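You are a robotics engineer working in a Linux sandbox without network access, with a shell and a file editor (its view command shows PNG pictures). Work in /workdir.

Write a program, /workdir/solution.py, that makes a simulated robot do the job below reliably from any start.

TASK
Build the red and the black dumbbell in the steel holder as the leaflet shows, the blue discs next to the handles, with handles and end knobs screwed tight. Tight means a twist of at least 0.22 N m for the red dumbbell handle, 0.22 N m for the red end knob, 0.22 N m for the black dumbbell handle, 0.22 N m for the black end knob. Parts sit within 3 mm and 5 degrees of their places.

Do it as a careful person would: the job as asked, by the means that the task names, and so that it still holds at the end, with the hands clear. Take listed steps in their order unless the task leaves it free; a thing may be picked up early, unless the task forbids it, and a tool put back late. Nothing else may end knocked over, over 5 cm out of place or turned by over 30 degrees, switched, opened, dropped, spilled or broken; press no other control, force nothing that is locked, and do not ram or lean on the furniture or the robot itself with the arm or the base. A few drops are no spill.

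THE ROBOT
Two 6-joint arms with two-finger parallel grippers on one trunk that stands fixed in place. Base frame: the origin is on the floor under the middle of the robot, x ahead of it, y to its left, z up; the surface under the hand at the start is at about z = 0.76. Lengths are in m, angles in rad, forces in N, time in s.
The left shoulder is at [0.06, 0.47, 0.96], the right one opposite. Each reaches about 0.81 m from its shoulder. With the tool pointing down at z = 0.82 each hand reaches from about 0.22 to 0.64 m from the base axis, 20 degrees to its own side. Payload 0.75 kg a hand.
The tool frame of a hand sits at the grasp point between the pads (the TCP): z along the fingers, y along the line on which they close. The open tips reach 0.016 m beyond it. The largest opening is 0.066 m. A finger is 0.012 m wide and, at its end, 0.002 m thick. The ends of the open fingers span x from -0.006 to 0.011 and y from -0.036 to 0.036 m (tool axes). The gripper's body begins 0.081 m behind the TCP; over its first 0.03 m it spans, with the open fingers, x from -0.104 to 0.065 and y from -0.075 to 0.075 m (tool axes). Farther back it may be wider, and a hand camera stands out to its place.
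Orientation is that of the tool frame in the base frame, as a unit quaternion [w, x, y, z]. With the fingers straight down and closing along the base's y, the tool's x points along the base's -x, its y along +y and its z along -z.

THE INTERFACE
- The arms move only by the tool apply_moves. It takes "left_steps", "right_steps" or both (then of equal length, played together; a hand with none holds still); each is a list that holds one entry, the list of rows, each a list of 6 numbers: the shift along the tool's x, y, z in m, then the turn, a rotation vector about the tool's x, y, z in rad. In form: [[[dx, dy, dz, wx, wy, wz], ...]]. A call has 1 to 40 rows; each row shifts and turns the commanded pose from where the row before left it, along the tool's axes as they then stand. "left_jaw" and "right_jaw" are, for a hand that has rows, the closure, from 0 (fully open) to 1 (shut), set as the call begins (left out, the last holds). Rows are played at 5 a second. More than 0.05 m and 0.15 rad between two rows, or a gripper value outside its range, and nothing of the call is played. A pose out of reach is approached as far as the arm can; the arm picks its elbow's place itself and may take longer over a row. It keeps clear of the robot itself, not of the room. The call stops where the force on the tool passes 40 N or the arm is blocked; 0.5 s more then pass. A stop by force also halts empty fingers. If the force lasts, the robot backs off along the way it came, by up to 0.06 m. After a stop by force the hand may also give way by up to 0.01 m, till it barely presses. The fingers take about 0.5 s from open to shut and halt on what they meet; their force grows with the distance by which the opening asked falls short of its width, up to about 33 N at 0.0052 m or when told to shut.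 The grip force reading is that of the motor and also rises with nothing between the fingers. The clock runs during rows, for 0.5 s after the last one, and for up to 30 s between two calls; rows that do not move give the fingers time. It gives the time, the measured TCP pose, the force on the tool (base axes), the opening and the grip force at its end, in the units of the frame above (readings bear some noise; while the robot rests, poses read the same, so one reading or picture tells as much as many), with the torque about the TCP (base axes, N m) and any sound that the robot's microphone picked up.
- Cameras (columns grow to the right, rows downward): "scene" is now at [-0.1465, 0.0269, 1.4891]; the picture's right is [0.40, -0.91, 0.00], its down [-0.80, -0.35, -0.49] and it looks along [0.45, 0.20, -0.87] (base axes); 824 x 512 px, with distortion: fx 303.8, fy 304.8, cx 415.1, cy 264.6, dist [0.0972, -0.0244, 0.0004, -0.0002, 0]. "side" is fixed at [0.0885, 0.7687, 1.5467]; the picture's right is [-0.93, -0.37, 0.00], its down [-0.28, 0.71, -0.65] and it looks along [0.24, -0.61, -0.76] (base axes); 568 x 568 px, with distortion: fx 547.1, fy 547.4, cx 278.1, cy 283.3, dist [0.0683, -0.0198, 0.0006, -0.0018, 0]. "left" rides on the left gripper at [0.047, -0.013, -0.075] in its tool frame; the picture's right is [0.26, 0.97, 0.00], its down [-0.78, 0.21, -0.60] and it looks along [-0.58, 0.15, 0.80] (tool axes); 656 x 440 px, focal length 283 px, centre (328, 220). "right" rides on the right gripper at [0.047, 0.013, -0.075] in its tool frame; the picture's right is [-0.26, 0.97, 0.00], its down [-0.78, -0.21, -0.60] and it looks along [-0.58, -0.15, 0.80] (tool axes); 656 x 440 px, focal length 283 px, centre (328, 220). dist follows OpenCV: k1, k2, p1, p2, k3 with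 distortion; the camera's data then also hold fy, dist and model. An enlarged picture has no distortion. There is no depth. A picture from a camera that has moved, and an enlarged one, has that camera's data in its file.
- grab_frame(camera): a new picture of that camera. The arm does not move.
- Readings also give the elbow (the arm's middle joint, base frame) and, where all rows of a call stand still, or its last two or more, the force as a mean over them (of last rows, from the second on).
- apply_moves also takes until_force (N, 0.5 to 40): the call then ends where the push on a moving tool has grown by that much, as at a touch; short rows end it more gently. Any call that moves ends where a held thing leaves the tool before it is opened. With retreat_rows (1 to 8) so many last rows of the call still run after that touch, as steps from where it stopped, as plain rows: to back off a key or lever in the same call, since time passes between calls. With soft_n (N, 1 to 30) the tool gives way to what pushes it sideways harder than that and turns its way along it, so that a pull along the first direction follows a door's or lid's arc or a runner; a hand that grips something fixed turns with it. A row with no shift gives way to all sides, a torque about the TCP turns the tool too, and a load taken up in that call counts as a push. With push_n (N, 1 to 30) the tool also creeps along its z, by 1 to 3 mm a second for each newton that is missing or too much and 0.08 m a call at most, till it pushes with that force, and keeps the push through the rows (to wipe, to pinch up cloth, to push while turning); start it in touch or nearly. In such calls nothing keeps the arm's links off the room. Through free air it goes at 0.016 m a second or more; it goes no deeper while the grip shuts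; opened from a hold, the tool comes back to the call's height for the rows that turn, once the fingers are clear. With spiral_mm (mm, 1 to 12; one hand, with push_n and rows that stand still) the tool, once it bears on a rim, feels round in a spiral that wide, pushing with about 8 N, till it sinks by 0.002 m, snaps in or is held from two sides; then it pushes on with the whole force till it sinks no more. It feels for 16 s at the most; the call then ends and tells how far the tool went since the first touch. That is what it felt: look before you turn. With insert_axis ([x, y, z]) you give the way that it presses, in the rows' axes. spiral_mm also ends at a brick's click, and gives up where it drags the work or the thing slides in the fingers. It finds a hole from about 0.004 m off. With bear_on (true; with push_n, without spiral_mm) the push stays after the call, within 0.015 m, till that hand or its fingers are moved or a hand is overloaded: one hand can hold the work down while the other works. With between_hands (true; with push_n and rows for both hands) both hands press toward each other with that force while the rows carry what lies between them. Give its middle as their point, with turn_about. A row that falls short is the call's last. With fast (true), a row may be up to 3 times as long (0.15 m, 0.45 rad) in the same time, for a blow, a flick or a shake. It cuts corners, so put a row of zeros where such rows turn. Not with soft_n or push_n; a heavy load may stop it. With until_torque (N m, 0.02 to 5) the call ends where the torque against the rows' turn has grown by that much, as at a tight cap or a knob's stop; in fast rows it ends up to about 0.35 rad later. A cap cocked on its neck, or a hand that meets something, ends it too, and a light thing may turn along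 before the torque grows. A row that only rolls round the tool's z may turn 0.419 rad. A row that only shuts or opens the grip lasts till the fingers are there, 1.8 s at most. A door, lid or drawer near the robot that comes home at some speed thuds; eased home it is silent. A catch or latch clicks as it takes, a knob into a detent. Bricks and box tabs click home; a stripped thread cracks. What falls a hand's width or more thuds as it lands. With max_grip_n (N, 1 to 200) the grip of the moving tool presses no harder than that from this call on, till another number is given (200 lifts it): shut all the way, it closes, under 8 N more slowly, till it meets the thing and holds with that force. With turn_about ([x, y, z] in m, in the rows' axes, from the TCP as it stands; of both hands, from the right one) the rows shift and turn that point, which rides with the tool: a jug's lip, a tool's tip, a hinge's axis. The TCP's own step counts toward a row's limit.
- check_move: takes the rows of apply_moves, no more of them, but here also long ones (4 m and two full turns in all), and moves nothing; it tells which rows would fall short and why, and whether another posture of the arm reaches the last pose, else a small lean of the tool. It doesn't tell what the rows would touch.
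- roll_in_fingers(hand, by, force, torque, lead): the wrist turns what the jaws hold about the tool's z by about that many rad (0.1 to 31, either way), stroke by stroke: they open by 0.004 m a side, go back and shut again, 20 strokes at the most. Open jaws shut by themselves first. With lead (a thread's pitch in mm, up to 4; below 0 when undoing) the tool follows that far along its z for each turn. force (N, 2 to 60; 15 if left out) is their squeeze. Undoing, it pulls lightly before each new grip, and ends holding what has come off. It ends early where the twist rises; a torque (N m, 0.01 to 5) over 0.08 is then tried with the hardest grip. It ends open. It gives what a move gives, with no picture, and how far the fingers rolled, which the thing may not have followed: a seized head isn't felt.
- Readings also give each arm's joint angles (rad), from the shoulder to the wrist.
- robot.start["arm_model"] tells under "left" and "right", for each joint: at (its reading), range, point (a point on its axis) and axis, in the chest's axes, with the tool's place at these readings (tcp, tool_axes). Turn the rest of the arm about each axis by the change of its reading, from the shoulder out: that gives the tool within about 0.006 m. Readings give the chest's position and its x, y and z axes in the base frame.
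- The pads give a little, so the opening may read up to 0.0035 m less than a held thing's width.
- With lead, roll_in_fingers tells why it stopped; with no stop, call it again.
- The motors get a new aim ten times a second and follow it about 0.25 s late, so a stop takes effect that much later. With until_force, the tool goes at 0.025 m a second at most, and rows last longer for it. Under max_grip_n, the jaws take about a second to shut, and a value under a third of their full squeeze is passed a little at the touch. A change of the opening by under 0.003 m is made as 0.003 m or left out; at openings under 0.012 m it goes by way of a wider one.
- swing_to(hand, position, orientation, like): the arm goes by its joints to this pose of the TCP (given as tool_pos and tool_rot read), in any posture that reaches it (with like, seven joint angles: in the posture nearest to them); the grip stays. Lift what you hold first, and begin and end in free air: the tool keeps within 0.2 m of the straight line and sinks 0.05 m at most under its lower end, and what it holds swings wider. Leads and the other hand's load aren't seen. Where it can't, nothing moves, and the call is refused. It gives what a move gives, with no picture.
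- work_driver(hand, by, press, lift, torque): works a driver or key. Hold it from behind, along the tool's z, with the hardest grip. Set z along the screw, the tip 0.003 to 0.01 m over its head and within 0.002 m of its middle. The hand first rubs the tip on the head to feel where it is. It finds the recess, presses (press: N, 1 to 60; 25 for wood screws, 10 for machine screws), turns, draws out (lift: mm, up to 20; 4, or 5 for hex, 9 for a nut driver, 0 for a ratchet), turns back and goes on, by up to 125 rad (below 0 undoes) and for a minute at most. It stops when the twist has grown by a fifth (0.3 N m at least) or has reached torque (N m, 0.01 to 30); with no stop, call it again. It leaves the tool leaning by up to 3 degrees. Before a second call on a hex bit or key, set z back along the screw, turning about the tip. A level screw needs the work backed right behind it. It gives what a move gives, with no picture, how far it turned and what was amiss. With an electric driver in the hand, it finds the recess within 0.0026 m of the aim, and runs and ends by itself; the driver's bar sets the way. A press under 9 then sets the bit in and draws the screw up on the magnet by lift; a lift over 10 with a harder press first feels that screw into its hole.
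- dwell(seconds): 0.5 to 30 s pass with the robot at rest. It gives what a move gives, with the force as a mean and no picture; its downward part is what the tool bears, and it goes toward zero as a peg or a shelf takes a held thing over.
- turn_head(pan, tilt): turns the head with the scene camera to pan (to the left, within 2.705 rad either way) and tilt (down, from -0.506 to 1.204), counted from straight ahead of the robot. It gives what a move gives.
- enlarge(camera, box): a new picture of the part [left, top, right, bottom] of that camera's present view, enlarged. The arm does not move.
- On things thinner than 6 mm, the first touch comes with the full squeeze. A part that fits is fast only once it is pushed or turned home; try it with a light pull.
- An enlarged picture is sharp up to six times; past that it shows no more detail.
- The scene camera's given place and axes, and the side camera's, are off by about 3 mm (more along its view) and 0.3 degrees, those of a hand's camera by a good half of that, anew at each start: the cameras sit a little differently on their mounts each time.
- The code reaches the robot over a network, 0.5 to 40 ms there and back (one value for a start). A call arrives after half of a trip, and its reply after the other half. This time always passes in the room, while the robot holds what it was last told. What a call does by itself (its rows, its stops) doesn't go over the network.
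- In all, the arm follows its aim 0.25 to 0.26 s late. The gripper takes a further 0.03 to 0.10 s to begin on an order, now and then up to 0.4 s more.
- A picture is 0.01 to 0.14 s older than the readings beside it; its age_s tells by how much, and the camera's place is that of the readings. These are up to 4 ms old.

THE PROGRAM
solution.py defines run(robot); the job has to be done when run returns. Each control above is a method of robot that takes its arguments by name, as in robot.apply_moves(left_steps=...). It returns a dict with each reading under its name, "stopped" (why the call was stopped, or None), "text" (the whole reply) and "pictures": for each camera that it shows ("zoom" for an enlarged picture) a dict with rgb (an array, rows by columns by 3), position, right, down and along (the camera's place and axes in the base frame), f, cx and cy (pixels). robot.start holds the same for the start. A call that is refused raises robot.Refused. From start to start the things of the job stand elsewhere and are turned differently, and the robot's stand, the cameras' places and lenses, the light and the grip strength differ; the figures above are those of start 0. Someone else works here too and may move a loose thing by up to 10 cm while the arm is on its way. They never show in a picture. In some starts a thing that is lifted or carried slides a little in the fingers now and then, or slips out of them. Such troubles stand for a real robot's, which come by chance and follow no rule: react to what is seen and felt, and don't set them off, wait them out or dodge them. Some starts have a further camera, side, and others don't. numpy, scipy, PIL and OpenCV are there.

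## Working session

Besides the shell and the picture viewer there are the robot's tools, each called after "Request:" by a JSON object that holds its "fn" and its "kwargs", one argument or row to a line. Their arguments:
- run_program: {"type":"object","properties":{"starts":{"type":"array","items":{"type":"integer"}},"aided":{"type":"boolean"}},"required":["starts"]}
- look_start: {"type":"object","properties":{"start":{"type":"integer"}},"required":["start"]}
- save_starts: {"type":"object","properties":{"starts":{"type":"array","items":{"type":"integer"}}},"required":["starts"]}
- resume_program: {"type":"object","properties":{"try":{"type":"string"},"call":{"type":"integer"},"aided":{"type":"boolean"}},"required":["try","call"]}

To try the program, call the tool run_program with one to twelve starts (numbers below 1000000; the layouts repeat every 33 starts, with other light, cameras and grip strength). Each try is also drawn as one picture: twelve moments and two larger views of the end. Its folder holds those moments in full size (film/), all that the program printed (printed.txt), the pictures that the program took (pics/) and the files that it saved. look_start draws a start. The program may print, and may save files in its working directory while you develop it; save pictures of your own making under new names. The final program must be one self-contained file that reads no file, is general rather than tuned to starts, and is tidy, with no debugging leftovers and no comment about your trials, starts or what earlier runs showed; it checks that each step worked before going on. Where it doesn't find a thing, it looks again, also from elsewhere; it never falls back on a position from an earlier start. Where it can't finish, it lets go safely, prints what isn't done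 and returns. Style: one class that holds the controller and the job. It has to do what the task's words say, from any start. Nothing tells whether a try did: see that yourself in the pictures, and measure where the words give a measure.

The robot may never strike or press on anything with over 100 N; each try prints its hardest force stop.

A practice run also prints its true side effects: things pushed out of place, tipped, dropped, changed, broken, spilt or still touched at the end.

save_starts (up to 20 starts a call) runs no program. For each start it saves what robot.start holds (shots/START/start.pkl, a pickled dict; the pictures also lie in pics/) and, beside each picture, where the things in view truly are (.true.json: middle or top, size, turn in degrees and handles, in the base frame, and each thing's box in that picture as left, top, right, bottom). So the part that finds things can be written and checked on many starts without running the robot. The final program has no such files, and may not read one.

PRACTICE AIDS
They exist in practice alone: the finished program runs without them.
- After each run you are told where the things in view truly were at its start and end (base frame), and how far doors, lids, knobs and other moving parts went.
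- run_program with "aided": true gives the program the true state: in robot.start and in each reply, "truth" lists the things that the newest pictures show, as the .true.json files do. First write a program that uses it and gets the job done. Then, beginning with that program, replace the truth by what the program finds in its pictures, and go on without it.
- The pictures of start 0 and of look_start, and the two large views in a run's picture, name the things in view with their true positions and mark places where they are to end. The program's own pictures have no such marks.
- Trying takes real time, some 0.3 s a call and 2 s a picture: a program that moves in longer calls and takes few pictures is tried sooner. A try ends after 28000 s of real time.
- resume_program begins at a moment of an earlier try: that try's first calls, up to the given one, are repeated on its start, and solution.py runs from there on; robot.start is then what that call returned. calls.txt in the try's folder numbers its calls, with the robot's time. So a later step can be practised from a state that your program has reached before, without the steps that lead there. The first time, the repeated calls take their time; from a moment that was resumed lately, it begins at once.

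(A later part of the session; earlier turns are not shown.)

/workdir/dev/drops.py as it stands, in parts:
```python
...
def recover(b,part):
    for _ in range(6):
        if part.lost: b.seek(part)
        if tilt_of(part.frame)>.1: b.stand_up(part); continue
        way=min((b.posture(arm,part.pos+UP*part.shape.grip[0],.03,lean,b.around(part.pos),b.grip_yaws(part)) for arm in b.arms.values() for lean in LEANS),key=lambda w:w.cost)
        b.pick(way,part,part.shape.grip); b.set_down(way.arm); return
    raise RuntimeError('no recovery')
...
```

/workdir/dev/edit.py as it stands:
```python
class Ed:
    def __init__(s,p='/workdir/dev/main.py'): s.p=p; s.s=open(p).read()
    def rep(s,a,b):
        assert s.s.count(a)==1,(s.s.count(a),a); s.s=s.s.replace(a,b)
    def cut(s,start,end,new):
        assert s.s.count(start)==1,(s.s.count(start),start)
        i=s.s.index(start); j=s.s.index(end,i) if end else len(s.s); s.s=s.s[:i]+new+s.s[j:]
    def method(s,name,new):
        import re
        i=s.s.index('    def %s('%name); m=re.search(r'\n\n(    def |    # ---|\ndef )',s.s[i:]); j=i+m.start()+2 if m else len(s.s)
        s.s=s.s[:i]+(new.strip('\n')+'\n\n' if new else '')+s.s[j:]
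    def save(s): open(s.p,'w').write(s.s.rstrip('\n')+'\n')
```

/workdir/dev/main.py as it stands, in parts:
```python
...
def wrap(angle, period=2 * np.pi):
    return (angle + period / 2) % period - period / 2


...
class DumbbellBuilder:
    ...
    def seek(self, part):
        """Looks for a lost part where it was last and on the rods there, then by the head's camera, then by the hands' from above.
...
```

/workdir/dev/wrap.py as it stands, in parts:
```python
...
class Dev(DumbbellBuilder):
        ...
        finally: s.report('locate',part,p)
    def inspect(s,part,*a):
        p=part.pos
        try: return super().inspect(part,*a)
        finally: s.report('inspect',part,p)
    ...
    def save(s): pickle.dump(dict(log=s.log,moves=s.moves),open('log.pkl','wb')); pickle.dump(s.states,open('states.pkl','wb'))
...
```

```bash
cd /workdir; python3 - <<'E'
import sys; sys.path.insert(0,'dev')
from edit import Ed
e=Ed('/workdir/dev/wrap.py')
e.rep("""def inspect(s,part,*a):
        p=part.pos
        try: return super().inspect(part,*a)""","""def inspect(s,part,*a,**k):
        p=part.pos
        try: return super().inspect(part,*a,**k)""")
e.save()
e=Ed('/workdir/dev/drops.py')
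e.rep("""        if part.lost: b.seek(part)
""","""        if part.lost: b.seek(part)
        if part.lost: raise RuntimeError('not found')
""")
e.save()
E
python3 dev/stats.py 032_ | cut -c1-190 | head -150
```

```text
== 032_start16
#75 t=174 1 black end !drop black end [285.95 -49.03 786.  ] p 29
    Trouble: the black end slipped out of the right hand.
       review holder moved [0. 0. 0.] p 29
#103 t=233 1 black end ERROR 103 ['red'].parts)+len(s.towers['black'].parts),tower.colour,part.kind); return super().mount(part,tower)
    END 104 cpu 29 [1, 0]
== 032_start30
#97 t=215 1 black end lift 3 later hold True 0.89 [-0.1  0.1  0.8] [ 0.  -0.1  4.2] p 32
#188 t=404 4 red green | align 10 [-1.91  1.81 -2.07] [0.67 0.17  | plumb -10 lag 7.8 [ 1.08 -2.51]
#290 t=620 7 black blue | align 2 [-0.02 -0.08  1.03] [ 0.25 -0.27 | plumb -13 lag 8.0 [1.2  1.08]
    lift 9 later hold True 0.93 [ 0.4  0.  -0.1] [0.2 2.2 0. ] p 66
#416 t=951 9 black handle lift 12 first hold True 0.66 [-1.7  0.5  3.6] [-0.1 -0.9  0. ] p 78
    lift 12 later hold True 0.85 [ 0.5  0.2 -3. ] [-0.2  0.5  0. ] p 80
#683 t=1600 16 red knob !drop red knob [441.75  53.89 775.22] p 117
       >> 696 ['stopped in row 3 (left hand): the held thing left the tool; the commanded pose is now the measured one']
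    Trouble: the red knob slipped out of the left hand.
       review holder moved [0. 0. 0.] p 117
#701 t=1640 16 red knob ERROR 701 ['red'].parts)+len(s.towers['black'].parts),tower.colour,part.kind); return super().mount(part,tower)
    END 702 cpu 61 [8, 8]
== 032_start39
#71 t=160 1 black end lift 3 later hold True 0.85 [0.1 0.  6. ] [-0.1  0.1  0.4] p 32
#183 t=388 4 red green !drop green disc of the red dumbbell [295.47 174.25 847.21] p 48
    Trouble: the green disc of the red dumbbell slipped out of the left hand.
       review holder moved [0. 0. 0.] p 48
#212 t=448 5 black green lift 8 later hold True 0.90 [-0. -0.  2.] [ 0.1 -0.3  0. ] p 56
#290 t=604 7 black blue | align 4 [-0.12  0.22 -2.42] [ 0.14 -0.36 | plumb -20 lag 7.1 [ 0.7  -1.67]
#503 t=1181 10 red blue lift 14 later hold True 0.87 [-0.  -0.   2.7] [ 0.2  0.  -0. ] p 86
#533 t=1247 11 black blue !drop blue disc of the black dumbbell [281.61 -23.07 788.41] p 89
    Trouble: the blue disc of the black dumbbell slipped out of the left hand.
       review holder moved [0. 0. 0.] p 89
#554 t=1296 11 black blue ERROR 554 ['red'].parts)+len(s.towers['black'].parts),tower.colour,part.kind); return super().mount(part,tower)
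    END 555 cpu 54 [6, 5]
== 032_start40
#127 t=287 2 red yellow lift 4 later hold True 0.90 [0.6 0.  3.1] [-0.1  3.  -0. ] p 37
#216 t=463 5 black green lift 7 later hold True 0.89 [ 0.1 -0.1  1.9] [ 0.2 -0.   0. ] p 51
#400 t=912 9 black handle lift 12 first hold True 0.63 [-1.6  0.6  4.1] [-0.2 -0.9  0. ] p 74
    lift 12 later hold True 0.83 [ 0.3 -0.1 -4.2] [-0.1  0.3 -0. ] p 75
#525 t=1249 11 black blue    >> 534 ['stopped in row 9 (left hand): the held thing left the tool; the commanded pose is now the measured one']
    Trouble: the blue disc of the black dumbbell slipped out of the left hand.
       review holder moved [0. 0. 0.] p 88
#539 t=1281 11 black blue ERROR 539 ['red'].parts)+len(s.towers['black'].parts),tower.colour,part.kind); return super().mount(part,tower)
    END 540 cpu 53 [6, 5]
== 032_start42
#163 t=360 3 black yellow !drop yellow disc of the black dumbbell [357.85   6.97 907.13] p 41
       >> 177 ['heard: thud']
    Trouble: the yellow disc of the black dumbbell slipped out of the left hand.
       review holder moved [0. 0. 0.] p 41
#183 t=400 3 black yellow ERROR 183 ['red'].parts)+len(s.towers['black'].parts),tower.colour,part.kind); return super().mount(part,tower)
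    END 184 cpu 33 [2, 1]
== 032_start43
#261 t=545 6 red blue !drop blue disc of the red dumbbell [364.47 353.23 774.44] p 58
    Trouble: the blue disc of the red dumbbell slipped out of the left hand.
       review holder moved [0. 0. 0.] p 58
#279 t=576 6 red blue ERROR 279 ['red'].parts)+len(s.towers['black'].parts),tower.colour,part.kind); return super().mount(part,tower)
    END 280 cpu 40 [3, 3]
== 032_start48
#74 t=167 1 black end | align 3 [ 0.08 -0.49 -1.54] [ 0.03  0.11 | plumb -14 lag 7.9 [ 0.42 -0.71]
#389 t=872 9 black handle lift 12 first hold True 0.59 [-1.8  0.4  1.4] [-0.1 -1.3  0. ] p 74
    lift 12 later hold True 0.80 [ 0.7  0.1 -1.2] [-0.2  0.8 -0. ] p 75
#564 t=1302 13 black green | align 5 [-0.11 -0.42 -2.57] [0.01 0.2  0 | plumb -17 lag 7.6 [ 0.61 -1.8 ]
    | align 8 [0.18 0.8  1.14] [ 0.18 -0.2   0 | plumb -13 lag -8.1 [ 0.77 -0.76]
#648 t=1493 15 black yellow !drop yellow disc of the black dumbbell [ 362.08 -203.69  774.75] p 111
    Trouble: the yellow disc of the black dumbbell slipped out of the right hand.
       review holder moved [0. 0. 0.] p 111
#665 t=1530 15 black yellow ERROR 665 ['red'].parts)+len(s.towers['black'].parts),tower.colour,part.kind); return super().mount(part,tower)
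    END 666 cpu 62 [8, 7]
== 032_start51
#219 t=469 5 black green lift 7 first hold False 0.19 [0. 0. 0.] [0. 0. 0.] p 50
       >> 231 ['stopped in row 1 (right hand): the held thing left the tool; the commanded pose is now the measured one']
    Trouble: the green disc of the black dumbbell slipped out of the right hand.
       review holder moved [0. 0. 0.] p 51
#236 t=504 5 black green ERROR 236 ['red'].parts)+len(s.towers['black'].parts),tower.colour,part.kind); return super().mount(part,tower)
    END 237 cpu 37 [3, 2]
== 032_start53
#124 t=270 2 red yellow !drop yellow disc of the red dumbbell [282.28 521.2  776.11] p 35
    Trouble: the yellow disc of the red dumbbell slipped out of the left hand.
       review holder moved [0. 0. 0.] p 35
#140 t=298 2 red yellow ERROR 140 ['red'].parts)+len(s.towers['black'].parts),tower.colour,part.kind); return super().mount(part,tower)
    END 141 cpu 32 [1, 1]
== 032_start55
#148 t=316 3 black yellow | align 5 [ 0.48 -0.85  1.56] [ 0.08 -0.29 | plumb -19 lag 7.3 [ 1.12 -1.78]
#278 t=591 7 black blue | align 10 [2.21 0.14 2.33] [ 0.19 -0.15 - | plumb -14 lag 9.1 [1.22 2.69]
    lift 9 later hold True 0.91 [1.2 0.1 0.4] [-0.9  4.1 -0. ] p 64
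    | align 5 [-0.04 -0.22  1.66] [-0.03 -0.03 | plumb -14 lag 8.4 [2.13 3.2 ]
    lift 9 later hold True 0.90 [ 0.4  0.1 -0.4] [-0.1  2.6 -0. ] p 66
    | align 2 [-0.22 -0.16 -0.97] [ 0.06 -0.02 | plumb -11 lag 8.5 [0.91 0.81]
#512 t=1224 10 red blue lift 13 later hold True 0.91 [0.6 0.  4.8] [-0.3  3.3 -0. ] p 88
#539 t=1282 11 black blue !drop blue disc of the black dumbbell [285.9  -24.77 990.41] p 92
       >> 553 ['heard: thud']
    Trouble: the blue disc of the black dumbbell slipped out of the left hand.
       review holder moved [0. 0. 0.] p 92
#559 t=1324 11 black blue ERROR 559 ['red'].parts)+len(s.towers['black'].parts),tower.colour,part.kind); return super().mount(part,tower)
    END 560 cpu 53 [6, 5]
== 032_start56
#150 t=325 3 black yellow !drop yellow disc of the black dumbbell [362.36 -27.65 768.75] p 40
    Trouble: the yellow disc of the black dumbbell slipped out of the left hand.
       review holder moved [0. 0. 0.] p 40
#169 t=359 3 black yellow ERROR 169 ['red'].parts)+len(s.towers['black'].parts),tower.colour,part.kind); return super().mount(part,tower)
    END 170 cpu 34 [2, 1]
== 032_start64
#293 t=625 7 black blue | align 6 [-0.45 -1.62  1.36] [-0.4   0.28 | plumb -23 lag 7.4 [ 1.23 -2.27]
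#331 t=709 8 red handle lift 11 first hold True 0.62 [-1.9 -0.1  4. ] [ 0.1 -1.  -0. ] p 68
    lift 11 later hold True 0.81 [ 0.5 -0.1 -3.5] [0.2 0.5 0. ] p 70
#408 t=935 9 black handle !drop black handle [363.85  60.55 903.9 ] p 78
       >> 447 ['heard: thud']
    Trouble: the black handle slipped out of the left hand.
       review holder moved [0. 0. 0.] p 78
#453 t=1038 9 black handle ERROR 453 ['red'].parts)+len(s.towers['black'].parts),tower.colour,part.kind); return super().mount(part,tower)
    END 454 cpu 47 [5, 4]
```

Request:
{"fn": "run_program", "kwargs": {
  "starts": [39,42,43,48,51,53,55,56,16,30,40,64],
  "aided": true
}}

```text
start 39: the program ran to its end; ended at 1714 s after 744 calls; force stops 0; side effects: none; picture: runs/033_start39/film.png
truly, at the start (base frame, m): steel dumbbell holder middle [0.352, 0.154, 0.77], turned 161.0 degrees; red dumbbell end middle [0.441, 0.449, 0.809], turned -91.0 degrees; small weight disc middle [0.282, 0.541, 0.771], turned -91.0 degrees; middle weight disc middle [0.365, -0.115, 0.773], turned -90.0 degrees; large weight disc middle [0.359, 0.363, 0.774], turned -91.0 degrees; large weight disc middle [0.285, -0.027, 0.774], turned -90.0 degrees; middle weight disc middle [0.285, -0.203, 0.773], turned -90.0 degrees; small weight disc middle [0.281, 0.453, 0.771], turned -91.0 degrees; black dumbbell end middle [0.445, -0.115, 0.809], turned -90.0 degrees; small weight disc middle [0.365, -0.203, 0.771], turned -90.0 degrees; middle weight disc middle [0.361, 0.451, 0.773], turned -91.0 degrees; large weight disc middle [0.279, 0.365, 0.774], turned -91.0 degrees; large weight disc middle [0.285, -0.115, 0.774], turned -90.0 degrees; middle weight disc middle [0.362, 0.539, 0.773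], turned -91.0 degrees; small weight disc middle [0.365, -0.027, 0.771], turned -90.0 degrees; red dumbbell handle middle [0.442, 0.537, 0.86], turned -91.0 degrees
truly, at the end (base frame, m): steel dumbbell holder middle [0.352, 0.154, 0.77], turned 161.0 degrees; red dumbbell end middle [0.297, 0.173, 0.817], turned -82.0 degrees; small weight disc middle [0.297, 0.174, 0.801], turned -163.0 degrees; middle weight disc middle [0.406, 0.134, 1.0], turned -137.0 degrees; large weight disc middle [0.297, 0.174, 0.837], turned -126.0 degrees; large weight disc middle [0.407, 0.134, 0.981], turned -70.0 degrees; middle weight disc middle [0.406, 0.135, 0.818], turned -59.0 degrees; small weight disc middle [0.297, 0.174, 1.016], turned -138.0 degrees; black dumbbell end middle [0.406, 0.135, 0.817], turned -82.0 degrees; small weight disc middle [0.406, 0.134, 1.016], turned -98.0 degrees; middle weight disc middle [0.296, 0.174, 0.818], turned -112.0 degrees; large weight disc middle [0.297, 0.174, 0.981], turned -117.0 degrees; large weight disc middle [0.406, 0.135, 0.837], turned -69.0 degrees; middle weight disc middle [0.297, 0.174, 1.0], turned -155.0 degrees; small weight disc middle [0.406, 0.135, 0.801], turned -94.0 degrees; red dumbbell handle middle [0.297, 0.173, 0.943], turned -165.0 degrees
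4 lines; ERROR 743 "/workdir/dev/main.py", line 1386, in screw | END 744 cpu 78 [8, 8]

start 42: the program ran to its end; ended at 1676 s after 737 calls; force stops 0; side effects: none; picture: runs/033_start42/film.png
truly, at the start (base frame, m): steel dumbbell holder middle [0.345, 0.17, 0.77], turned -161.0 degrees; red dumbbell end middle [0.447, 0.447, 0.809], turned -89.0 degrees; small weight disc middle [0.286, 0.533, 0.771], turned -89.0 degrees; middle weight disc middle [0.365, -0.115, 0.773], turned -90.0 degrees; large weight disc middle [0.368, 0.358, 0.774], turned -89.0 degrees; large weight disc middle [0.285, -0.027, 0.774], turned -90.0 degrees; middle weight disc middle [0.285, -0.203, 0.773], turned -90.0 degrees; small weight disc middle [0.287, 0.445, 0.771], turned -89.0 degrees; black dumbbell end middle [0.445, -0.115, 0.809], turned -90.0 degrees; small weight disc middle [0.365, -0.203, 0.771], turned -90.0 degrees; middle weight disc middle [0.367, 0.446, 0.773], turned -89.0 degrees; large weight disc middle [0.288, 0.357, 0.774], turned -89.0 degrees; large weight disc middle [0.285, -0.115, 0.774], turned -90.0 degrees; middle weight disc middle [0.365, 0.534, 0.773], turned -89.0 degrees; small weight disc middle [0.365, -0.027, 0.771], turned -90.0 degrees; red dumbbell handle middle [0.445, 0.535, 0.86], turned -89.0 degrees
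truly, at the end (base frame, m): steel dumbbell holder middle [0.345, 0.17, 0.77], turned -161.0 degrees; red dumbbell end middle [0.4, 0.189, 0.817], turned -44.0 degrees; small weight disc middle [0.4, 0.189, 0.801], turned -146.0 degrees; middle weight disc middle [0.289, 0.152, 1.0], turned -65.0 degrees; large weight disc middle [0.399, 0.189, 0.837], turned -114.0 degrees; large weight disc middle [0.29, 0.152, 0.981], turned -79.0 degrees; middle weight disc middle [0.29, 0.152, 0.818], turned -69.0 degrees; small weight disc middle [0.4, 0.189, 1.016], turned -123.0 degrees; black dumbbell end middle [0.29, 0.152, 0.817], turned -104.0 degrees; small weight disc middle [0.29, 0.152, 1.016], turned -56.0 degrees; middle weight disc middle [0.4, 0.188, 0.818], turned -95.0 degrees; large weight disc middle [0.4, 0.189, 0.981], turned -103.0 degrees; large weight disc middle [0.289, 0.152, 0.837], turned -78.0 degrees; middle weight disc middle [0.4, 0.189, 1.0], turned -142.0 degrees; small weight disc middle [0.29, 0.152, 0.801], turned -104.0 degrees; red dumbbell handle middle [0.4, 0.189, 0.943], turned -155.0 degrees
4 lines; ERROR 736 "/workdir/dev/main.py", line 1386, in screw | END 737 cpu 80 [8, 8]

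start 43: the program ran to its end; ended at 1823 s after 802 calls; force stops 0; side effects: none; picture: runs/033_start43/film.png
truly, at the start (base frame, m): steel dumbbell holder middle [0.397, 0.156, 0.77], turned 84.0 degrees; red dumbbell end middle [0.445, 0.435, 0.809], turned -90.0 degrees; small weight disc middle [0.285, 0.523, 0.771], turned -90.0 degrees; middle weight disc middle [0.365, -0.115, 0.773], turned -90.0 degrees; large weight disc middle [0.365, 0.347, 0.774], turned -90.0 degrees; large weight disc middle [0.285, -0.027, 0.774], turned -90.0 degrees; middle weight disc middle [0.285, -0.203, 0.773], turned -90.0 degrees; small weight disc middle [0.285, 0.435, 0.771], turned -90.0 degrees; black dumbbell end middle [0.445, -0.115, 0.809], turned -90.0 degrees; small weight disc middle [0.365, -0.203, 0.771], turned -90.0 degrees; middle weight disc middle [0.365, 0.435, 0.773], turned -90.0 degrees; large weight disc middle [0.285, 0.347, 0.774], turned -90.0 degrees; large weight disc middle [0.285, -0.115, 0.774], turned -90.0 degrees; middle weight disc middle [0.365, 0.523, 0.773], turned -90.0 degrees; small weight disc middle [0.365, -0.027, 0.771], turned -90.0 degrees; red dumbbell handle middle [0.445, 0.523, 0.86], turned -90.0 degrees
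truly, at the end (base frame, m): steel dumbbell holder middle [0.397, 0.156, 0.77], turned 84.0 degrees; red dumbbell end middle [0.403, 0.214, 0.817], turned -39.0 degrees; small weight disc middle [0.403, 0.214, 0.801], turned -143.0 degrees; middle weight disc middle [0.39, 0.099, 1.0], turned -171.0 degrees; large weight disc middle [0.403, 0.214, 0.837], turned -109.0 degrees; large weight disc middle [0.39, 0.099, 0.981], turned -73.0 degrees; middle weight disc middle [0.39, 0.099, 0.818], turned -62.0 degrees; small weight disc middle [0.403, 0.214, 1.016], turned -119.0 degrees; black dumbbell end middle [0.391, 0.099, 0.817], turned -99.0 degrees; small weight disc middle [0.39, 0.099, 1.016], turned -163.0 degrees; middle weight disc middle [0.402, 0.214, 0.818], turned -109.0 degrees; large weight disc middle [0.404, 0.214, 0.981], turned -100.0 degrees; large weight disc middle [0.39, 0.099, 0.837], turned 114.0 degrees; middle weight disc middle [0.403, 0.214, 1.0], turned -138.0 degrees; small weight disc middle [0.39, 0.098, 0.801], turned -98.0 degrees; red dumbbell handle middle [0.403, 0.214, 0.943], turned -149.0 degrees
4 lines; ERROR 801 "/workdir/dev/main.py", line 1386, in screw | END 802 cpu 88 [8, 8]

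start 48: the program ran to its end; ended at 1917 s after 835 calls; force stops 0; side effects: none; picture: runs/033_start48/film.png
truly, at the start (base frame, m): steel dumbbell holder middle [0.413, 0.158, 0.77], turned 96.0 degrees; red dumbbell end middle [0.445, 0.435, 0.809], turned -90.0 degrees; small weight disc middle [0.285, 0.523, 0.771], turned -90.0 degrees; middle weight disc middle [0.365, -0.115, 0.773], turned -90.0 degrees; large weight disc middle [0.365, 0.347, 0.774], turned -90.0 degrees; large weight disc middle [0.285, -0.027, 0.774], turned -90.0 degrees; middle weight disc middle [0.285, -0.203, 0.773], turned -90.0 degrees; small weight disc middle [0.285, 0.435, 0.771], turned -90.0 degrees; black dumbbell end middle [0.445, -0.115, 0.809], turned -90.0 degrees; small weight disc middle [0.365, -0.203, 0.771], turned -90.0 degrees; middle weight disc middle [0.365, 0.435, 0.773], turned -90.0 degrees; large weight disc middle [0.285, 0.347, 0.774], turned -90.0 degrees; large weight disc middle [0.285, -0.115, 0.774], turned -90.0 degrees; middle weight disc middle [0.365, 0.523, 0.773], turned -90.0 degrees; small weight disc middle [0.365, -0.027, 0.771], turned -90.0 degrees; red dumbbell handle middle [0.445, 0.523, 0.86], turned -90.0 degrees
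truly, at the end (base frame, m): steel dumbbell holder middle [0.413, 0.158, 0.77], turned 96.0 degrees; red dumbbell end middle [0.407, 0.216, 0.817], turned -27.0 degrees; small weight disc middle [0.407, 0.215, 0.801], turned -140.0 degrees; middle weight disc middle [0.42, 0.101, 1.0], turned -61.0 degrees; large weight disc middle [0.408, 0.216, 0.837], turned -107.0 degrees; large weight disc middle [0.419, 0.101, 0.981], turned -55.0 degrees; middle weight disc middle [0.419, 0.101, 0.818], turned -7.0 degrees; small weight disc middle [0.408, 0.216, 1.016], turned -117.0 degrees; black dumbbell end middle [0.419, 0.1, 0.817], turned -87.0 degrees; small weight disc middle [0.419, 0.101, 1.016], turned -52.0 degrees; middle weight disc middle [0.408, 0.215, 0.818], turned -108.0 degrees; large weight disc middle [0.407, 0.216, 0.981], turned -98.0 degrees; large weight disc middle [0.419, 0.101, 0.837], turned -83.0 degrees; middle weight disc middle [0.407, 0.216, 1.0], turned -137.0 degrees; small weight disc middle [0.42, 0.1, 0.801], turned -98.0 degrees; red dumbbell handle middle [0.407, 0.216, 0.943], turned -151.0 degrees
4 lines; ERROR 834 "/workdir/dev/main.py", line 1386, in screw | END 835 cpu 101 [8, 8]

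start 51: the program ran to its end; ended at 1605 s after 640 calls; force stops 0; side effects: none; picture: runs/033_start51/film.png
truly, at the start (base frame, m): steel dumbbell holder middle [0.404, 0.143, 0.77], turned 10.0 degrees; red dumbbell end middle [0.445, 0.435, 0.809], turned -90.0 degrees; small weight disc middle [0.285, 0.523, 0.771], turned -90.0 degrees; middle weight disc middle [0.365, -0.121, 0.773], turned -92.0 degrees; large weight disc middle [0.365, 0.347, 0.774], turned -90.0 degrees; large weight disc middle [0.288, -0.031, 0.774], turned -92.0 degrees; middle weight disc middle [0.282, -0.206, 0.773], turned -92.0 degrees; small weight disc middle [0.285, 0.435, 0.771], turned -90.0 degrees; black dumbbell end middle [0.445, -0.124, 0.809], turned -92.0 degrees; small weight disc middle [0.362, -0.209, 0.771], turned -92.0 degrees; middle weight disc middle [0.365, 0.435, 0.773], turned -90.0 degrees; large weight disc middle [0.285, 0.347, 0.774], turned -90.0 degrees; large weight disc middle [0.285, -0.118, 0.774], turned -92.0 degrees; middle weight disc middle [0.365, 0.523, 0.773], turned -90.0 degrees; small weight disc middle [0.368, -0.033, 0.771], turned -92.0 degrees; red dumbbell handle middle [0.445, 0.523, 0.86], turned -90.0 degrees
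truly, at the end (base frame, m): steel dumbbell holder middle [0.404, 0.143, 0.77], turned 10.0 degrees; red dumbbell end middle [0.461, 0.154, 0.817], turned -53.0 degrees; small weight disc middle [0.461, 0.154, 0.801], turned -160.0 degrees; middle weight disc middle [0.365, -0.121, 0.773], turned -92.0 degrees; large weight disc middle [0.461, 0.154, 0.837], turned -113.0 degrees; large weight disc middle [0.29, -0.03, 0.774], turned -92.0 degrees; middle weight disc middle [0.347, 0.134, 0.818], turned -64.0 degrees; small weight disc middle [0.285, 0.435, 0.771], turned -90.0 degrees; black dumbbell end middle [0.347, 0.133, 0.817], turned -110.0 degrees; small weight disc middle [0.362, -0.209, 0.771], turned -92.0 degrees; middle weight disc middle [0.46, 0.153, 0.818], turned -116.0 degrees; large weight disc middle [0.285, 0.347, 0.774], turned -90.0 degrees; large weight disc middle [0.347, 0.133, 0.837], turned -73.0 degrees; middle weight disc middle [0.365, 0.523, 0.773], turned -90.0 degrees; small weight disc middle [0.347, 0.133, 0.801], turned -100.0 degrees; red dumbbell handle middle [0.461, 0.154, 0.943], turned -151.0 degrees
9 lines; Giving up: the black handle is not where it was expected. | END 640 cpu 206 [5, 4]

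start 53: the program ran to its end; ended at 1680 s after 731 calls; force stops 0; side effects: none; picture: runs/033_start53/film.png
truly, at the start (base frame, m): steel dumbbell holder middle [0.378, 0.152, 0.77], turned -100.0 degrees; red dumbbell end middle [0.445, 0.429, 0.809], turned -89.0 degrees; small weight disc middle [0.285, 0.516, 0.771], turned -89.0 degrees; middle weight disc middle [0.365, -0.115, 0.773], turned -90.0 degrees; large weight disc middle [0.366, 0.34, 0.774], turned -89.0 degrees; large weight disc middle [0.285, -0.027, 0.774], turned -90.0 degrees; middle weight disc middle [0.285, -0.203, 0.773], turned -90.0 degrees; small weight disc middle [0.286, 0.428, 0.771], turned -89.0 degrees; black dumbbell end middle [0.445, -0.115, 0.809], turned -90.0 degrees; small weight disc middle [0.365, -0.203, 0.771], turned -90.0 degrees; middle weight disc middle [0.366, 0.428, 0.773], turned -89.0 degrees; large weight disc middle [0.286, 0.34, 0.774], turned -89.0 degrees; large weight disc middle [0.285, -0.115, 0.774], turned -90.0 degrees; middle weight disc middle [0.365, 0.516, 0.773], turned -89.0 degrees; small weight disc middle [0.365, -0.027, 0.771], turned -90.0 degrees; red dumbbell handle middle [0.445, 0.517, 0.86], turned -89.0 degrees
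truly, at the end (base frame, m): steel dumbbell holder middle [0.378, 0.152, 0.77], turned -100.0 degrees; red dumbbell end middle [0.388, 0.209, 0.817], turned -43.0 degrees; small weight disc middle [0.388, 0.21, 0.801], turned -144.0 degrees; middle weight disc middle [0.368, 0.095, 1.0], turned -39.0 degrees; large weight disc middle [0.388, 0.21, 0.837], turned -107.0 degrees; large weight disc middle [0.367, 0.096, 0.981], turned -75.0 degrees; middle weight disc middle [0.368, 0.095, 0.818], turned -64.0 degrees; small weight disc middle [0.388, 0.21, 1.016], turned -117.0 degrees; black dumbbell end middle [0.368, 0.095, 0.817], turned -103.0 degrees; small weight disc middle [0.367, 0.096, 1.016], turned -164.0 degrees; middle weight disc middle [0.388, 0.21, 0.818], turned -108.0 degrees; large weight disc middle [0.389, 0.209, 0.981], turned -98.0 degrees; large weight disc middle [0.368, 0.095, 0.837], turned -75.0 degrees; middle weight disc middle [0.388, 0.21, 1.0], turned -137.0 degrees; small weight disc middle [0.368, 0.095, 0.801], turned -100.0 degrees; red dumbbell handle middle [0.388, 0.209, 0.943], turned -152.0 degrees
3 lines; ERROR 730 "/workdir/dev/main.py", line 1386, in screw | END 731 cpu 70 [8, 8]

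start 55: the program ran to its end; ended at 2020 s after 881 calls; force stops 0; side effects: none; picture: runs/033_start55/film.png
truly, at the start (base frame, m): steel dumbbell holder middle [0.335, 0.154, 0.77], turned -91.0 degrees; red dumbbell end middle [0.445, 0.435, 0.809], turned -90.0 degrees; small weight disc middle [0.285, 0.523, 0.771], turned -90.0 degrees; middle weight disc middle [0.365, -0.115, 0.773], turned -90.0 degrees; large weight disc middle [0.365, 0.347, 0.774], turned -90.0 degrees; large weight disc middle [0.285, -0.027, 0.774], turned -90.0 degrees; middle weight disc middle [0.285, -0.203, 0.773], turned -90.0 degrees; small weight disc middle [0.285, 0.435, 0.771], turned -90.0 degrees; black dumbbell end middle [0.445, -0.115, 0.809], turned -90.0 degrees; small weight disc middle [0.365, -0.203, 0.771], turned -90.0 degrees; middle weight disc middle [0.365, 0.435, 0.773], turned -90.0 degrees; large weight disc middle [0.285, 0.347, 0.774], turned -90.0 degrees; large weight disc middle [0.285, -0.115, 0.774], turned -90.0 degrees; middle weight disc middle [0.365, 0.523, 0.773], turned -90.0 degrees; small weight disc middle [0.365, -0.027, 0.771], turned -90.0 degrees; red dumbbell handle middle [0.445, 0.523, 0.86], turned -90.0 degrees
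truly, at the end (base frame, m): steel dumbbell holder middle [0.335, 0.154, 0.77], turned -91.0 degrees; red dumbbell end middle [0.336, 0.212, 0.817], turned -33.0 degrees; small weight disc middle [0.336, 0.211, 0.801], turned -148.0 degrees; middle weight disc middle [0.335, 0.096, 1.0], turned -61.0 degrees; large weight disc middle [0.336, 0.212, 0.837], turned -18.0 degrees; large weight disc middle [0.334, 0.096, 0.981], turned -65.0 degrees; middle weight disc middle [0.334, 0.096, 0.818], turned -46.0 degrees; small weight disc middle [0.336, 0.211, 1.016], turned -123.0 degrees; black dumbbell end middle [0.335, 0.096, 0.817], turned -94.0 degrees; small weight disc middle [0.334, 0.096, 1.016], turned -59.0 degrees; middle weight disc middle [0.336, 0.212, 0.818], turned -120.0 degrees; large weight disc middle [0.336, 0.212, 0.981], turned -120.0 degrees; large weight disc middle [0.335, 0.096, 0.837], turned -86.0 degrees; middle weight disc middle [0.336, 0.212, 1.0], turned -146.0 degrees; small weight disc middle [0.335, 0.096, 0.801], turned -103.0 degrees; red dumbbell handle middle [0.336, 0.212, 0.943], turned -158.0 degrees
7 lines; ERROR 880 "/workdir/dev/main.py", line 1386, in screw | END 881 cpu 119 [8, 8]

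start 56: the program ran to its end; ended at 1710 s after 742 calls; force stops 0; side effects: none; picture: runs/033_start56/film.png
truly, at the start (base frame, m): steel dumbbell holder middle [0.403, 0.174, 0.77], turned -114.0 degrees; red dumbbell end middle [0.442, 0.472, 0.809], turned -90.0 degrees; small weight disc middle [0.282, 0.56, 0.771], turned -90.0 degrees; middle weight disc middle [0.365, -0.115, 0.773], turned -90.0 degrees; large weight disc middle [0.362, 0.384, 0.774], turned -90.0 degrees; large weight disc middle [0.285, -0.027, 0.774], turned -90.0 degrees; middle weight disc middle [0.285, -0.203, 0.773], turned -90.0 degrees; small weight disc middle [0.282, 0.472, 0.771], turned -90.0 degrees; black dumbbell end middle [0.445, -0.115, 0.809], turned -90.0 degrees; small weight disc middle [0.365, -0.203, 0.771], turned -90.0 degrees; middle weight disc middle [0.362, 0.472, 0.773], turned -90.0 degrees; large weight disc middle [0.282, 0.384, 0.774], turned -90.0 degrees; large weight disc middle [0.285, -0.115, 0.774], turned -90.0 degrees; middle weight disc middle [0.362, 0.56, 0.773], turned -90.0 degrees; small weight disc middle [0.365, -0.027, 0.771], turned -90.0 degrees; red dumbbell handle middle [0.442, 0.56, 0.86], turned -90.0 degrees
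truly, at the end (base frame, m): steel dumbbell holder middle [0.403, 0.174, 0.77], turned -114.0 degrees; red dumbbell end middle [0.427, 0.227, 0.817], turned -57.0 degrees; small weight disc middle [0.427, 0.227, 0.801], turned -148.0 degrees; middle weight disc middle [0.379, 0.121, 1.0], turned -126.0 degrees; large weight disc middle [0.427, 0.226, 0.837], turned -113.0 degrees; large weight disc middle [0.379, 0.121, 0.981], turned -72.0 degrees; middle weight disc middle [0.379, 0.121, 0.818], turned -60.0 degrees; small weight disc middle [0.427, 0.226, 1.016], turned -124.0 degrees; black dumbbell end middle [0.379, 0.121, 0.817], turned -117.0 degrees; small weight disc middle [0.38, 0.121, 1.016], turned -150.0 degrees; middle weight disc middle [0.427, 0.227, 0.818], turned -96.0 degrees; large weight disc middle [0.427, 0.227, 0.981], turned -102.0 degrees; large weight disc middle [0.379, 0.121, 0.837], turned -71.0 degrees; middle weight disc middle [0.427, 0.226, 1.0], turned -139.0 degrees; small weight disc middle [0.379, 0.121, 0.801], turned -97.0 degrees; red dumbbell handle middle [0.427, 0.227, 0.943], turned -150.0 degrees
3 lines; ERROR 741 "/workdir/dev/main.py", line 1386, in screw | END 742 cpu 71 [8, 8]

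start 16: the program ran to its end; ended at 1861 s after 791 calls; force stops 0; side effects: none; picture: runs/033_start16/film.png
truly, at the start (base frame, m): steel dumbbell holder middle [0.415, 0.135, 0.77], turned 9.0 degrees; red dumbbell end middle [0.445, 0.435, 0.809], turned -90.0 degrees; small weight disc middle [0.285, 0.523, 0.771], turned -90.0 degrees; middle weight disc middle [0.363, -0.135, 0.773], turned -94.0 degrees; large weight disc middle [0.365, 0.347, 0.774], turned -90.0 degrees; large weight disc middle [0.289, -0.041, 0.774], turned -94.0 degrees; middle weight disc middle [0.277, -0.217, 0.773], turned -94.0 degrees; small weight disc middle [0.285, 0.435, 0.771], turned -90.0 degrees; black dumbbell end middle [0.442, -0.132, 0.809], turned 79.0 degrees; small weight disc middle [0.357, -0.222, 0.771], turned -94.0 degrees; middle weight disc middle [0.365, 0.435, 0.773], turned -90.0 degrees; large weight disc middle [0.285, 0.347, 0.774], turned -90.0 degrees; large weight disc middle [0.283, -0.129, 0.774], turned -94.0 degrees; middle weight disc middle [0.365, 0.523, 0.773], turned -90.0 degrees; small weight disc middle [0.369, -0.047, 0.771], turned -94.0 degrees; red dumbbell handle middle [0.445, 0.523, 0.86], turned -90.0 degrees
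truly, at the end (base frame, m): steel dumbbell holder middle [0.415, 0.135, 0.77], turned 9.0 degrees; red dumbbell end middle [0.472, 0.145, 0.817], turned -54.0 degrees; small weight disc middle [0.472, 0.145, 0.801], turned -173.0 degrees; middle weight disc middle [0.358, 0.126, 1.0], turned -131.0 degrees; large weight disc middle [0.473, 0.145, 0.837], turned -123.0 degrees; large weight disc middle [0.358, 0.126, 0.981], turned -77.0 degrees; middle weight disc middle [0.358, 0.127, 0.818], turned -68.0 degrees; small weight disc middle [0.472, 0.145, 1.016], turned -57.0 degrees; black dumbbell end middle [0.358, 0.126, 0.817], turned 66.0 degrees; small weight disc middle [0.358, 0.126, 1.016], turned -137.0 degrees; middle weight disc middle [0.472, 0.145, 0.818], turned -126.0 degrees; large weight disc middle [0.472, 0.145, 0.981], turned -53.0 degrees; large weight disc middle [0.358, 0.126, 0.837], turned -77.0 degrees; middle weight disc middle [0.472, 0.145, 1.0], turned -138.0 degrees; small weight disc middle [0.357, 0.126, 0.801], turned -104.0 degrees; red dumbbell handle middle [0.472, 0.145, 0.943], turned -155.0 degrees
3 lines; ERROR 790 "/workdir/dev/main.py", line 1386, in screw | END 791 cpu 75 [8, 8]

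start 30: the program ran to its end; ended at 1765 s after 755 calls; force stops 0; side effects: none; picture: runs/033_start30/film.png
truly, at the start (base frame, m): steel dumbbell holder middle [0.37, -0.126, 0.77], turned 150.0 degrees; red dumbbell end middle [0.445, 0.135, 0.809], turned -90.0 degrees; small weight disc middle [0.285, 0.223, 0.771], turned -90.0 degrees; middle weight disc middle [0.365, -0.415, 0.773], turned -90.0 degrees; large weight disc middle [0.365, 0.047, 0.774], turned -90.0 degrees; large weight disc middle [0.285, -0.327, 0.774], turned -90.0 degrees; middle weight disc middle [0.285, -0.503, 0.773], turned -90.0 degrees; small weight disc middle [0.285, 0.135, 0.771], turned -90.0 degrees; black dumbbell end middle [0.458, -0.407, 0.809], turned 106.0 degrees; small weight disc middle [0.365, -0.503, 0.771], turned -90.0 degrees; middle weight disc middle [0.365, 0.135, 0.773], turned -90.0 degrees; large weight disc middle [0.285, 0.047, 0.774], turned -90.0 degrees; large weight disc middle [0.285, -0.415, 0.774], turned -90.0 degrees; middle weight disc middle [0.365, 0.223, 0.773], turned -90.0 degrees; small weight disc middle [0.365, -0.327, 0.771], turned -90.0 degrees; red dumbbell handle middle [0.445, 0.223, 0.86], turned -90.0 degrees
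truly, at the end (base frame, m): steel dumbbell holder middle [0.37, -0.126, 0.77], turned 150.0 degrees; red dumbbell end middle [0.319, -0.098, 0.817], turned -92.0 degrees; small weight disc middle [0.319, -0.097, 0.801], turned -143.0 degrees; middle weight disc middle [0.42, -0.155, 1.0], turned -60.0 degrees; large weight disc middle [0.32, -0.097, 0.837], turned -81.0 degrees; large weight disc middle [0.42, -0.155, 0.981], turned -85.0 degrees; middle weight disc middle [0.42, -0.155, 0.818], turned -37.0 degrees; small weight disc middle [0.319, -0.097, 1.016], turned -98.0 degrees; black dumbbell end middle [0.42, -0.155, 0.817], turned 148.0 degrees; small weight disc middle [0.42, -0.155, 1.016], turned -36.0 degrees; middle weight disc middle [0.319, -0.097, 0.818], turned -125.0 degrees; large weight disc middle [0.32, -0.098, 0.981], turned -101.0 degrees; large weight disc middle [0.42, -0.155, 0.837], turned -64.0 degrees; middle weight disc middle [0.32, -0.098, 1.0], turned -50.0 degrees; small weight disc middle [0.42, -0.155, 0.801], turned -77.0 degrees; red dumbbell handle middle [0.319, -0.098, 0.943], turned -139.0 degrees
5 lines; ERROR 754 "/workdir/dev/main.py", line 1386, in screw | END 755 cpu 83 [8, 8]

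start 40: the program ran to its end; ended at 1959 s after 840 calls; force stops 0; side effects: none; picture: runs/033_start40/film.png
truly, at the start (base frame, m): steel dumbbell holder middle [0.409, 0.153, 0.77], turned -98.0 degrees; red dumbbell end middle [0.445, 0.435, 0.809], turned -90.0 degrees; small weight disc middle [0.285, 0.523, 0.771], turned -90.0 degrees; middle weight disc middle [0.365, -0.115, 0.773], turned -90.0 degrees; large weight disc middle [0.365, 0.347, 0.774], turned -90.0 degrees; large weight disc middle [0.285, -0.027, 0.774], turned -90.0 degrees; middle weight disc middle [0.285, -0.203, 0.773], turned -90.0 degrees; small weight disc middle [0.285, 0.435, 0.771], turned -90.0 degrees; black dumbbell end middle [0.445, -0.115, 0.809], turned -90.0 degrees; small weight disc middle [0.365, -0.203, 0.771], turned -90.0 degrees; middle weight disc middle [0.365, 0.435, 0.773], turned -90.0 degrees; large weight disc middle [0.285, 0.347, 0.774], turned -90.0 degrees; large weight disc middle [0.285, -0.115, 0.774], turned -90.0 degrees; middle weight disc middle [0.365, 0.523, 0.773], turned -90.0 degrees; small weight disc middle [0.365, -0.027, 0.771], turned -90.0 degrees; red dumbbell handle middle [0.445, 0.523, 0.86], turned -90.0 degrees
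truly, at the end (base frame, m): steel dumbbell holder middle [0.409, 0.153, 0.77], turned -98.0 degrees; red dumbbell end middle [0.417, 0.21, 0.817], turned -41.0 degrees; small weight disc middle [0.418, 0.21, 0.801], turned -142.0 degrees; middle weight disc middle [0.401, 0.096, 1.0], turned -124.0 degrees; large weight disc middle [0.417, 0.21, 0.837], turned -111.0 degrees; large weight disc middle [0.4, 0.096, 0.981], turned -74.0 degrees; middle weight disc middle [0.4, 0.096, 0.818], turned -62.0 degrees; small weight disc middle [0.417, 0.21, 1.016], turned -115.0 degrees; black dumbbell end middle [0.401, 0.095, 0.817], turned -101.0 degrees; small weight disc middle [0.4, 0.096, 1.016], turned -148.0 degrees; middle weight disc middle [0.417, 0.211, 0.818], turned -107.0 degrees; large weight disc middle [0.417, 0.21, 0.981], turned -96.0 degrees; large weight disc middle [0.401, 0.096, 0.837], turned -87.0 degrees; middle weight disc middle [0.417, 0.21, 1.0], turned -136.0 degrees; small weight disc middle [0.401, 0.095, 0.801], turned -101.0 degrees; red dumbbell handle middle [0.417, 0.21, 0.943], turned -154.0 degrees
2 lines; ERROR 839 "/workdir/dev/main.py", line 1386, in screw | END 840 cpu 72 [8, 8]

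start 64: the program ran to its end; ended at 1771 s after 770 calls; force stops 0; side effects: none; picture: runs/033_start64/film.png
truly, at the start (base frame, m): steel dumbbell holder middle [0.412, 0.189, 0.77], turned 168.0 degrees; red dumbbell end middle [0.494, 0.499, 0.809], turned -90.0 degrees; small weight disc middle [0.334, 0.588, 0.771], turned -90.0 degrees; middle weight disc middle [0.415, -0.065, 0.773], turned -90.0 degrees; large weight disc middle [0.414, 0.411, 0.774], turned -90.0 degrees; large weight disc middle [0.335, 0.023, 0.774], turned -90.0 degrees; middle weight disc middle [0.335, -0.153, 0.773], turned -90.0 degrees; small weight disc middle [0.334, 0.5, 0.771], turned -90.0 degrees; black dumbbell end middle [0.495, -0.065, 0.809], turned -90.0 degrees; small weight disc middle [0.415, -0.153, 0.771], turned -90.0 degrees; middle weight disc middle [0.414, 0.499, 0.773], turned -90.0 degrees; large weight disc middle [0.334, 0.412, 0.774], turned -90.0 degrees; large weight disc middle [0.335, -0.065, 0.774], turned -90.0 degrees; middle weight disc middle [0.414, 0.587, 0.773], turned -90.0 degrees; small weight disc middle [0.415, 0.023, 0.771], turned -90.0 degrees; red dumbbell handle middle [0.494, 0.587, 0.86], turned -90.0 degrees
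truly, at the end (base frame, m): steel dumbbell holder middle [0.412, 0.189, 0.77], turned 168.0 degrees; red dumbbell end middle [0.356, 0.202, 0.817], turned -75.0 degrees; small weight disc middle [0.356, 0.201, 0.801], turned -159.0 degrees; middle weight disc middle [0.468, 0.177, 1.0], turned -55.0 degrees; large weight disc middle [0.356, 0.202, 0.837], turned -125.0 degrees; large weight disc middle [0.469, 0.177, 0.981], turned -67.0 degrees; middle weight disc middle [0.468, 0.177, 0.818], turned -62.0 degrees; small weight disc middle [0.355, 0.201, 1.016], turned -141.0 degrees; black dumbbell end middle [0.469, 0.177, 0.817], turned -15.0 degrees; small weight disc middle [0.469, 0.177, 1.016], turned -47.0 degrees; middle weight disc middle [0.356, 0.202, 0.818], turned -111.0 degrees; large weight disc middle [0.356, 0.201, 0.981], turned -121.0 degrees; large weight disc middle [0.469, 0.177, 0.837], turned -64.0 degrees; middle weight disc middle [0.356, 0.202, 1.0], turned -150.0 degrees; small weight disc middle [0.469, 0.177, 0.801], turned -91.0 degrees; red dumbbell handle middle [0.356, 0.202, 0.943], turned -161.0 degrees
2 lines; ERROR 769 "/workdir/dev/main.py", line 1386, in screw | END 770 cpu 69 [8, 8]
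```

```bash
cd /workdir; grep -A22 ERROR runs/033_start64/dev.txt; sed -n 1384,1388p dev/main.py; diff <(sed -n '/def screw/,/the job/p' dev/main_v4.py) <(sed -n '/def screw/,/the job/p' dev/main.py)
```

```text
ERROR 769 "/workdir/dev/main.py", line 1386, in screw
    half, lean = min(product(HEXAGON[1:] / 2, LEANS), key=effort)
                 ~~~^^^^^^^^^^^^^^^^^^^^^^^^^^^^^^^^^^^^^^^^^^^^^
  File "/workdir/dev/main.py", line 1379, in effort
    return self.strain(arm, part.pos + UP * pinch, 0.012, frames, obstacles)[0].max() + 1 / half + 2 * abs(lean)
           ~~~~~~~~~~~^^^^^^^^^^^^^^^^^^^^^^^^^^^^^^^^^^^^^^^^^^^^^^^^^^^^^^
  File "/workdir/dev/main.py", line 473, in strain
    room = np.minimum(self.clearance(arm, positions, frames, obstacles), positions[:, 2] + (frames[:, 2] @ body.T).min(1) - TABLE)
                      ~~~~~~~~~~~~~~^^^^^^^^^^^^^^^^^^^^^^^^^^^^^^^^^^^
  File "/workdir/dev/main.py", line 407, in clearance
    points, radii = obstacles[:, :3], obstacles[:, 3]
                    ~~~~~~~~~^^^^^^^
IndexError: too many indices for array: array is 1-dimensional, but 2 were indexed

END 770 cpu 69 [8, 8]
            return foot + UP * pinch - frame @ (PINCH * UP), frame

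        half, lean = min(product(HEXAGON[1:] / 2, LEANS), key=effort)
        roll = self.grip_yaws(part)[0] - bearing if part.kind == 'knob' else half
        pos, frame = pose_at(0)
```

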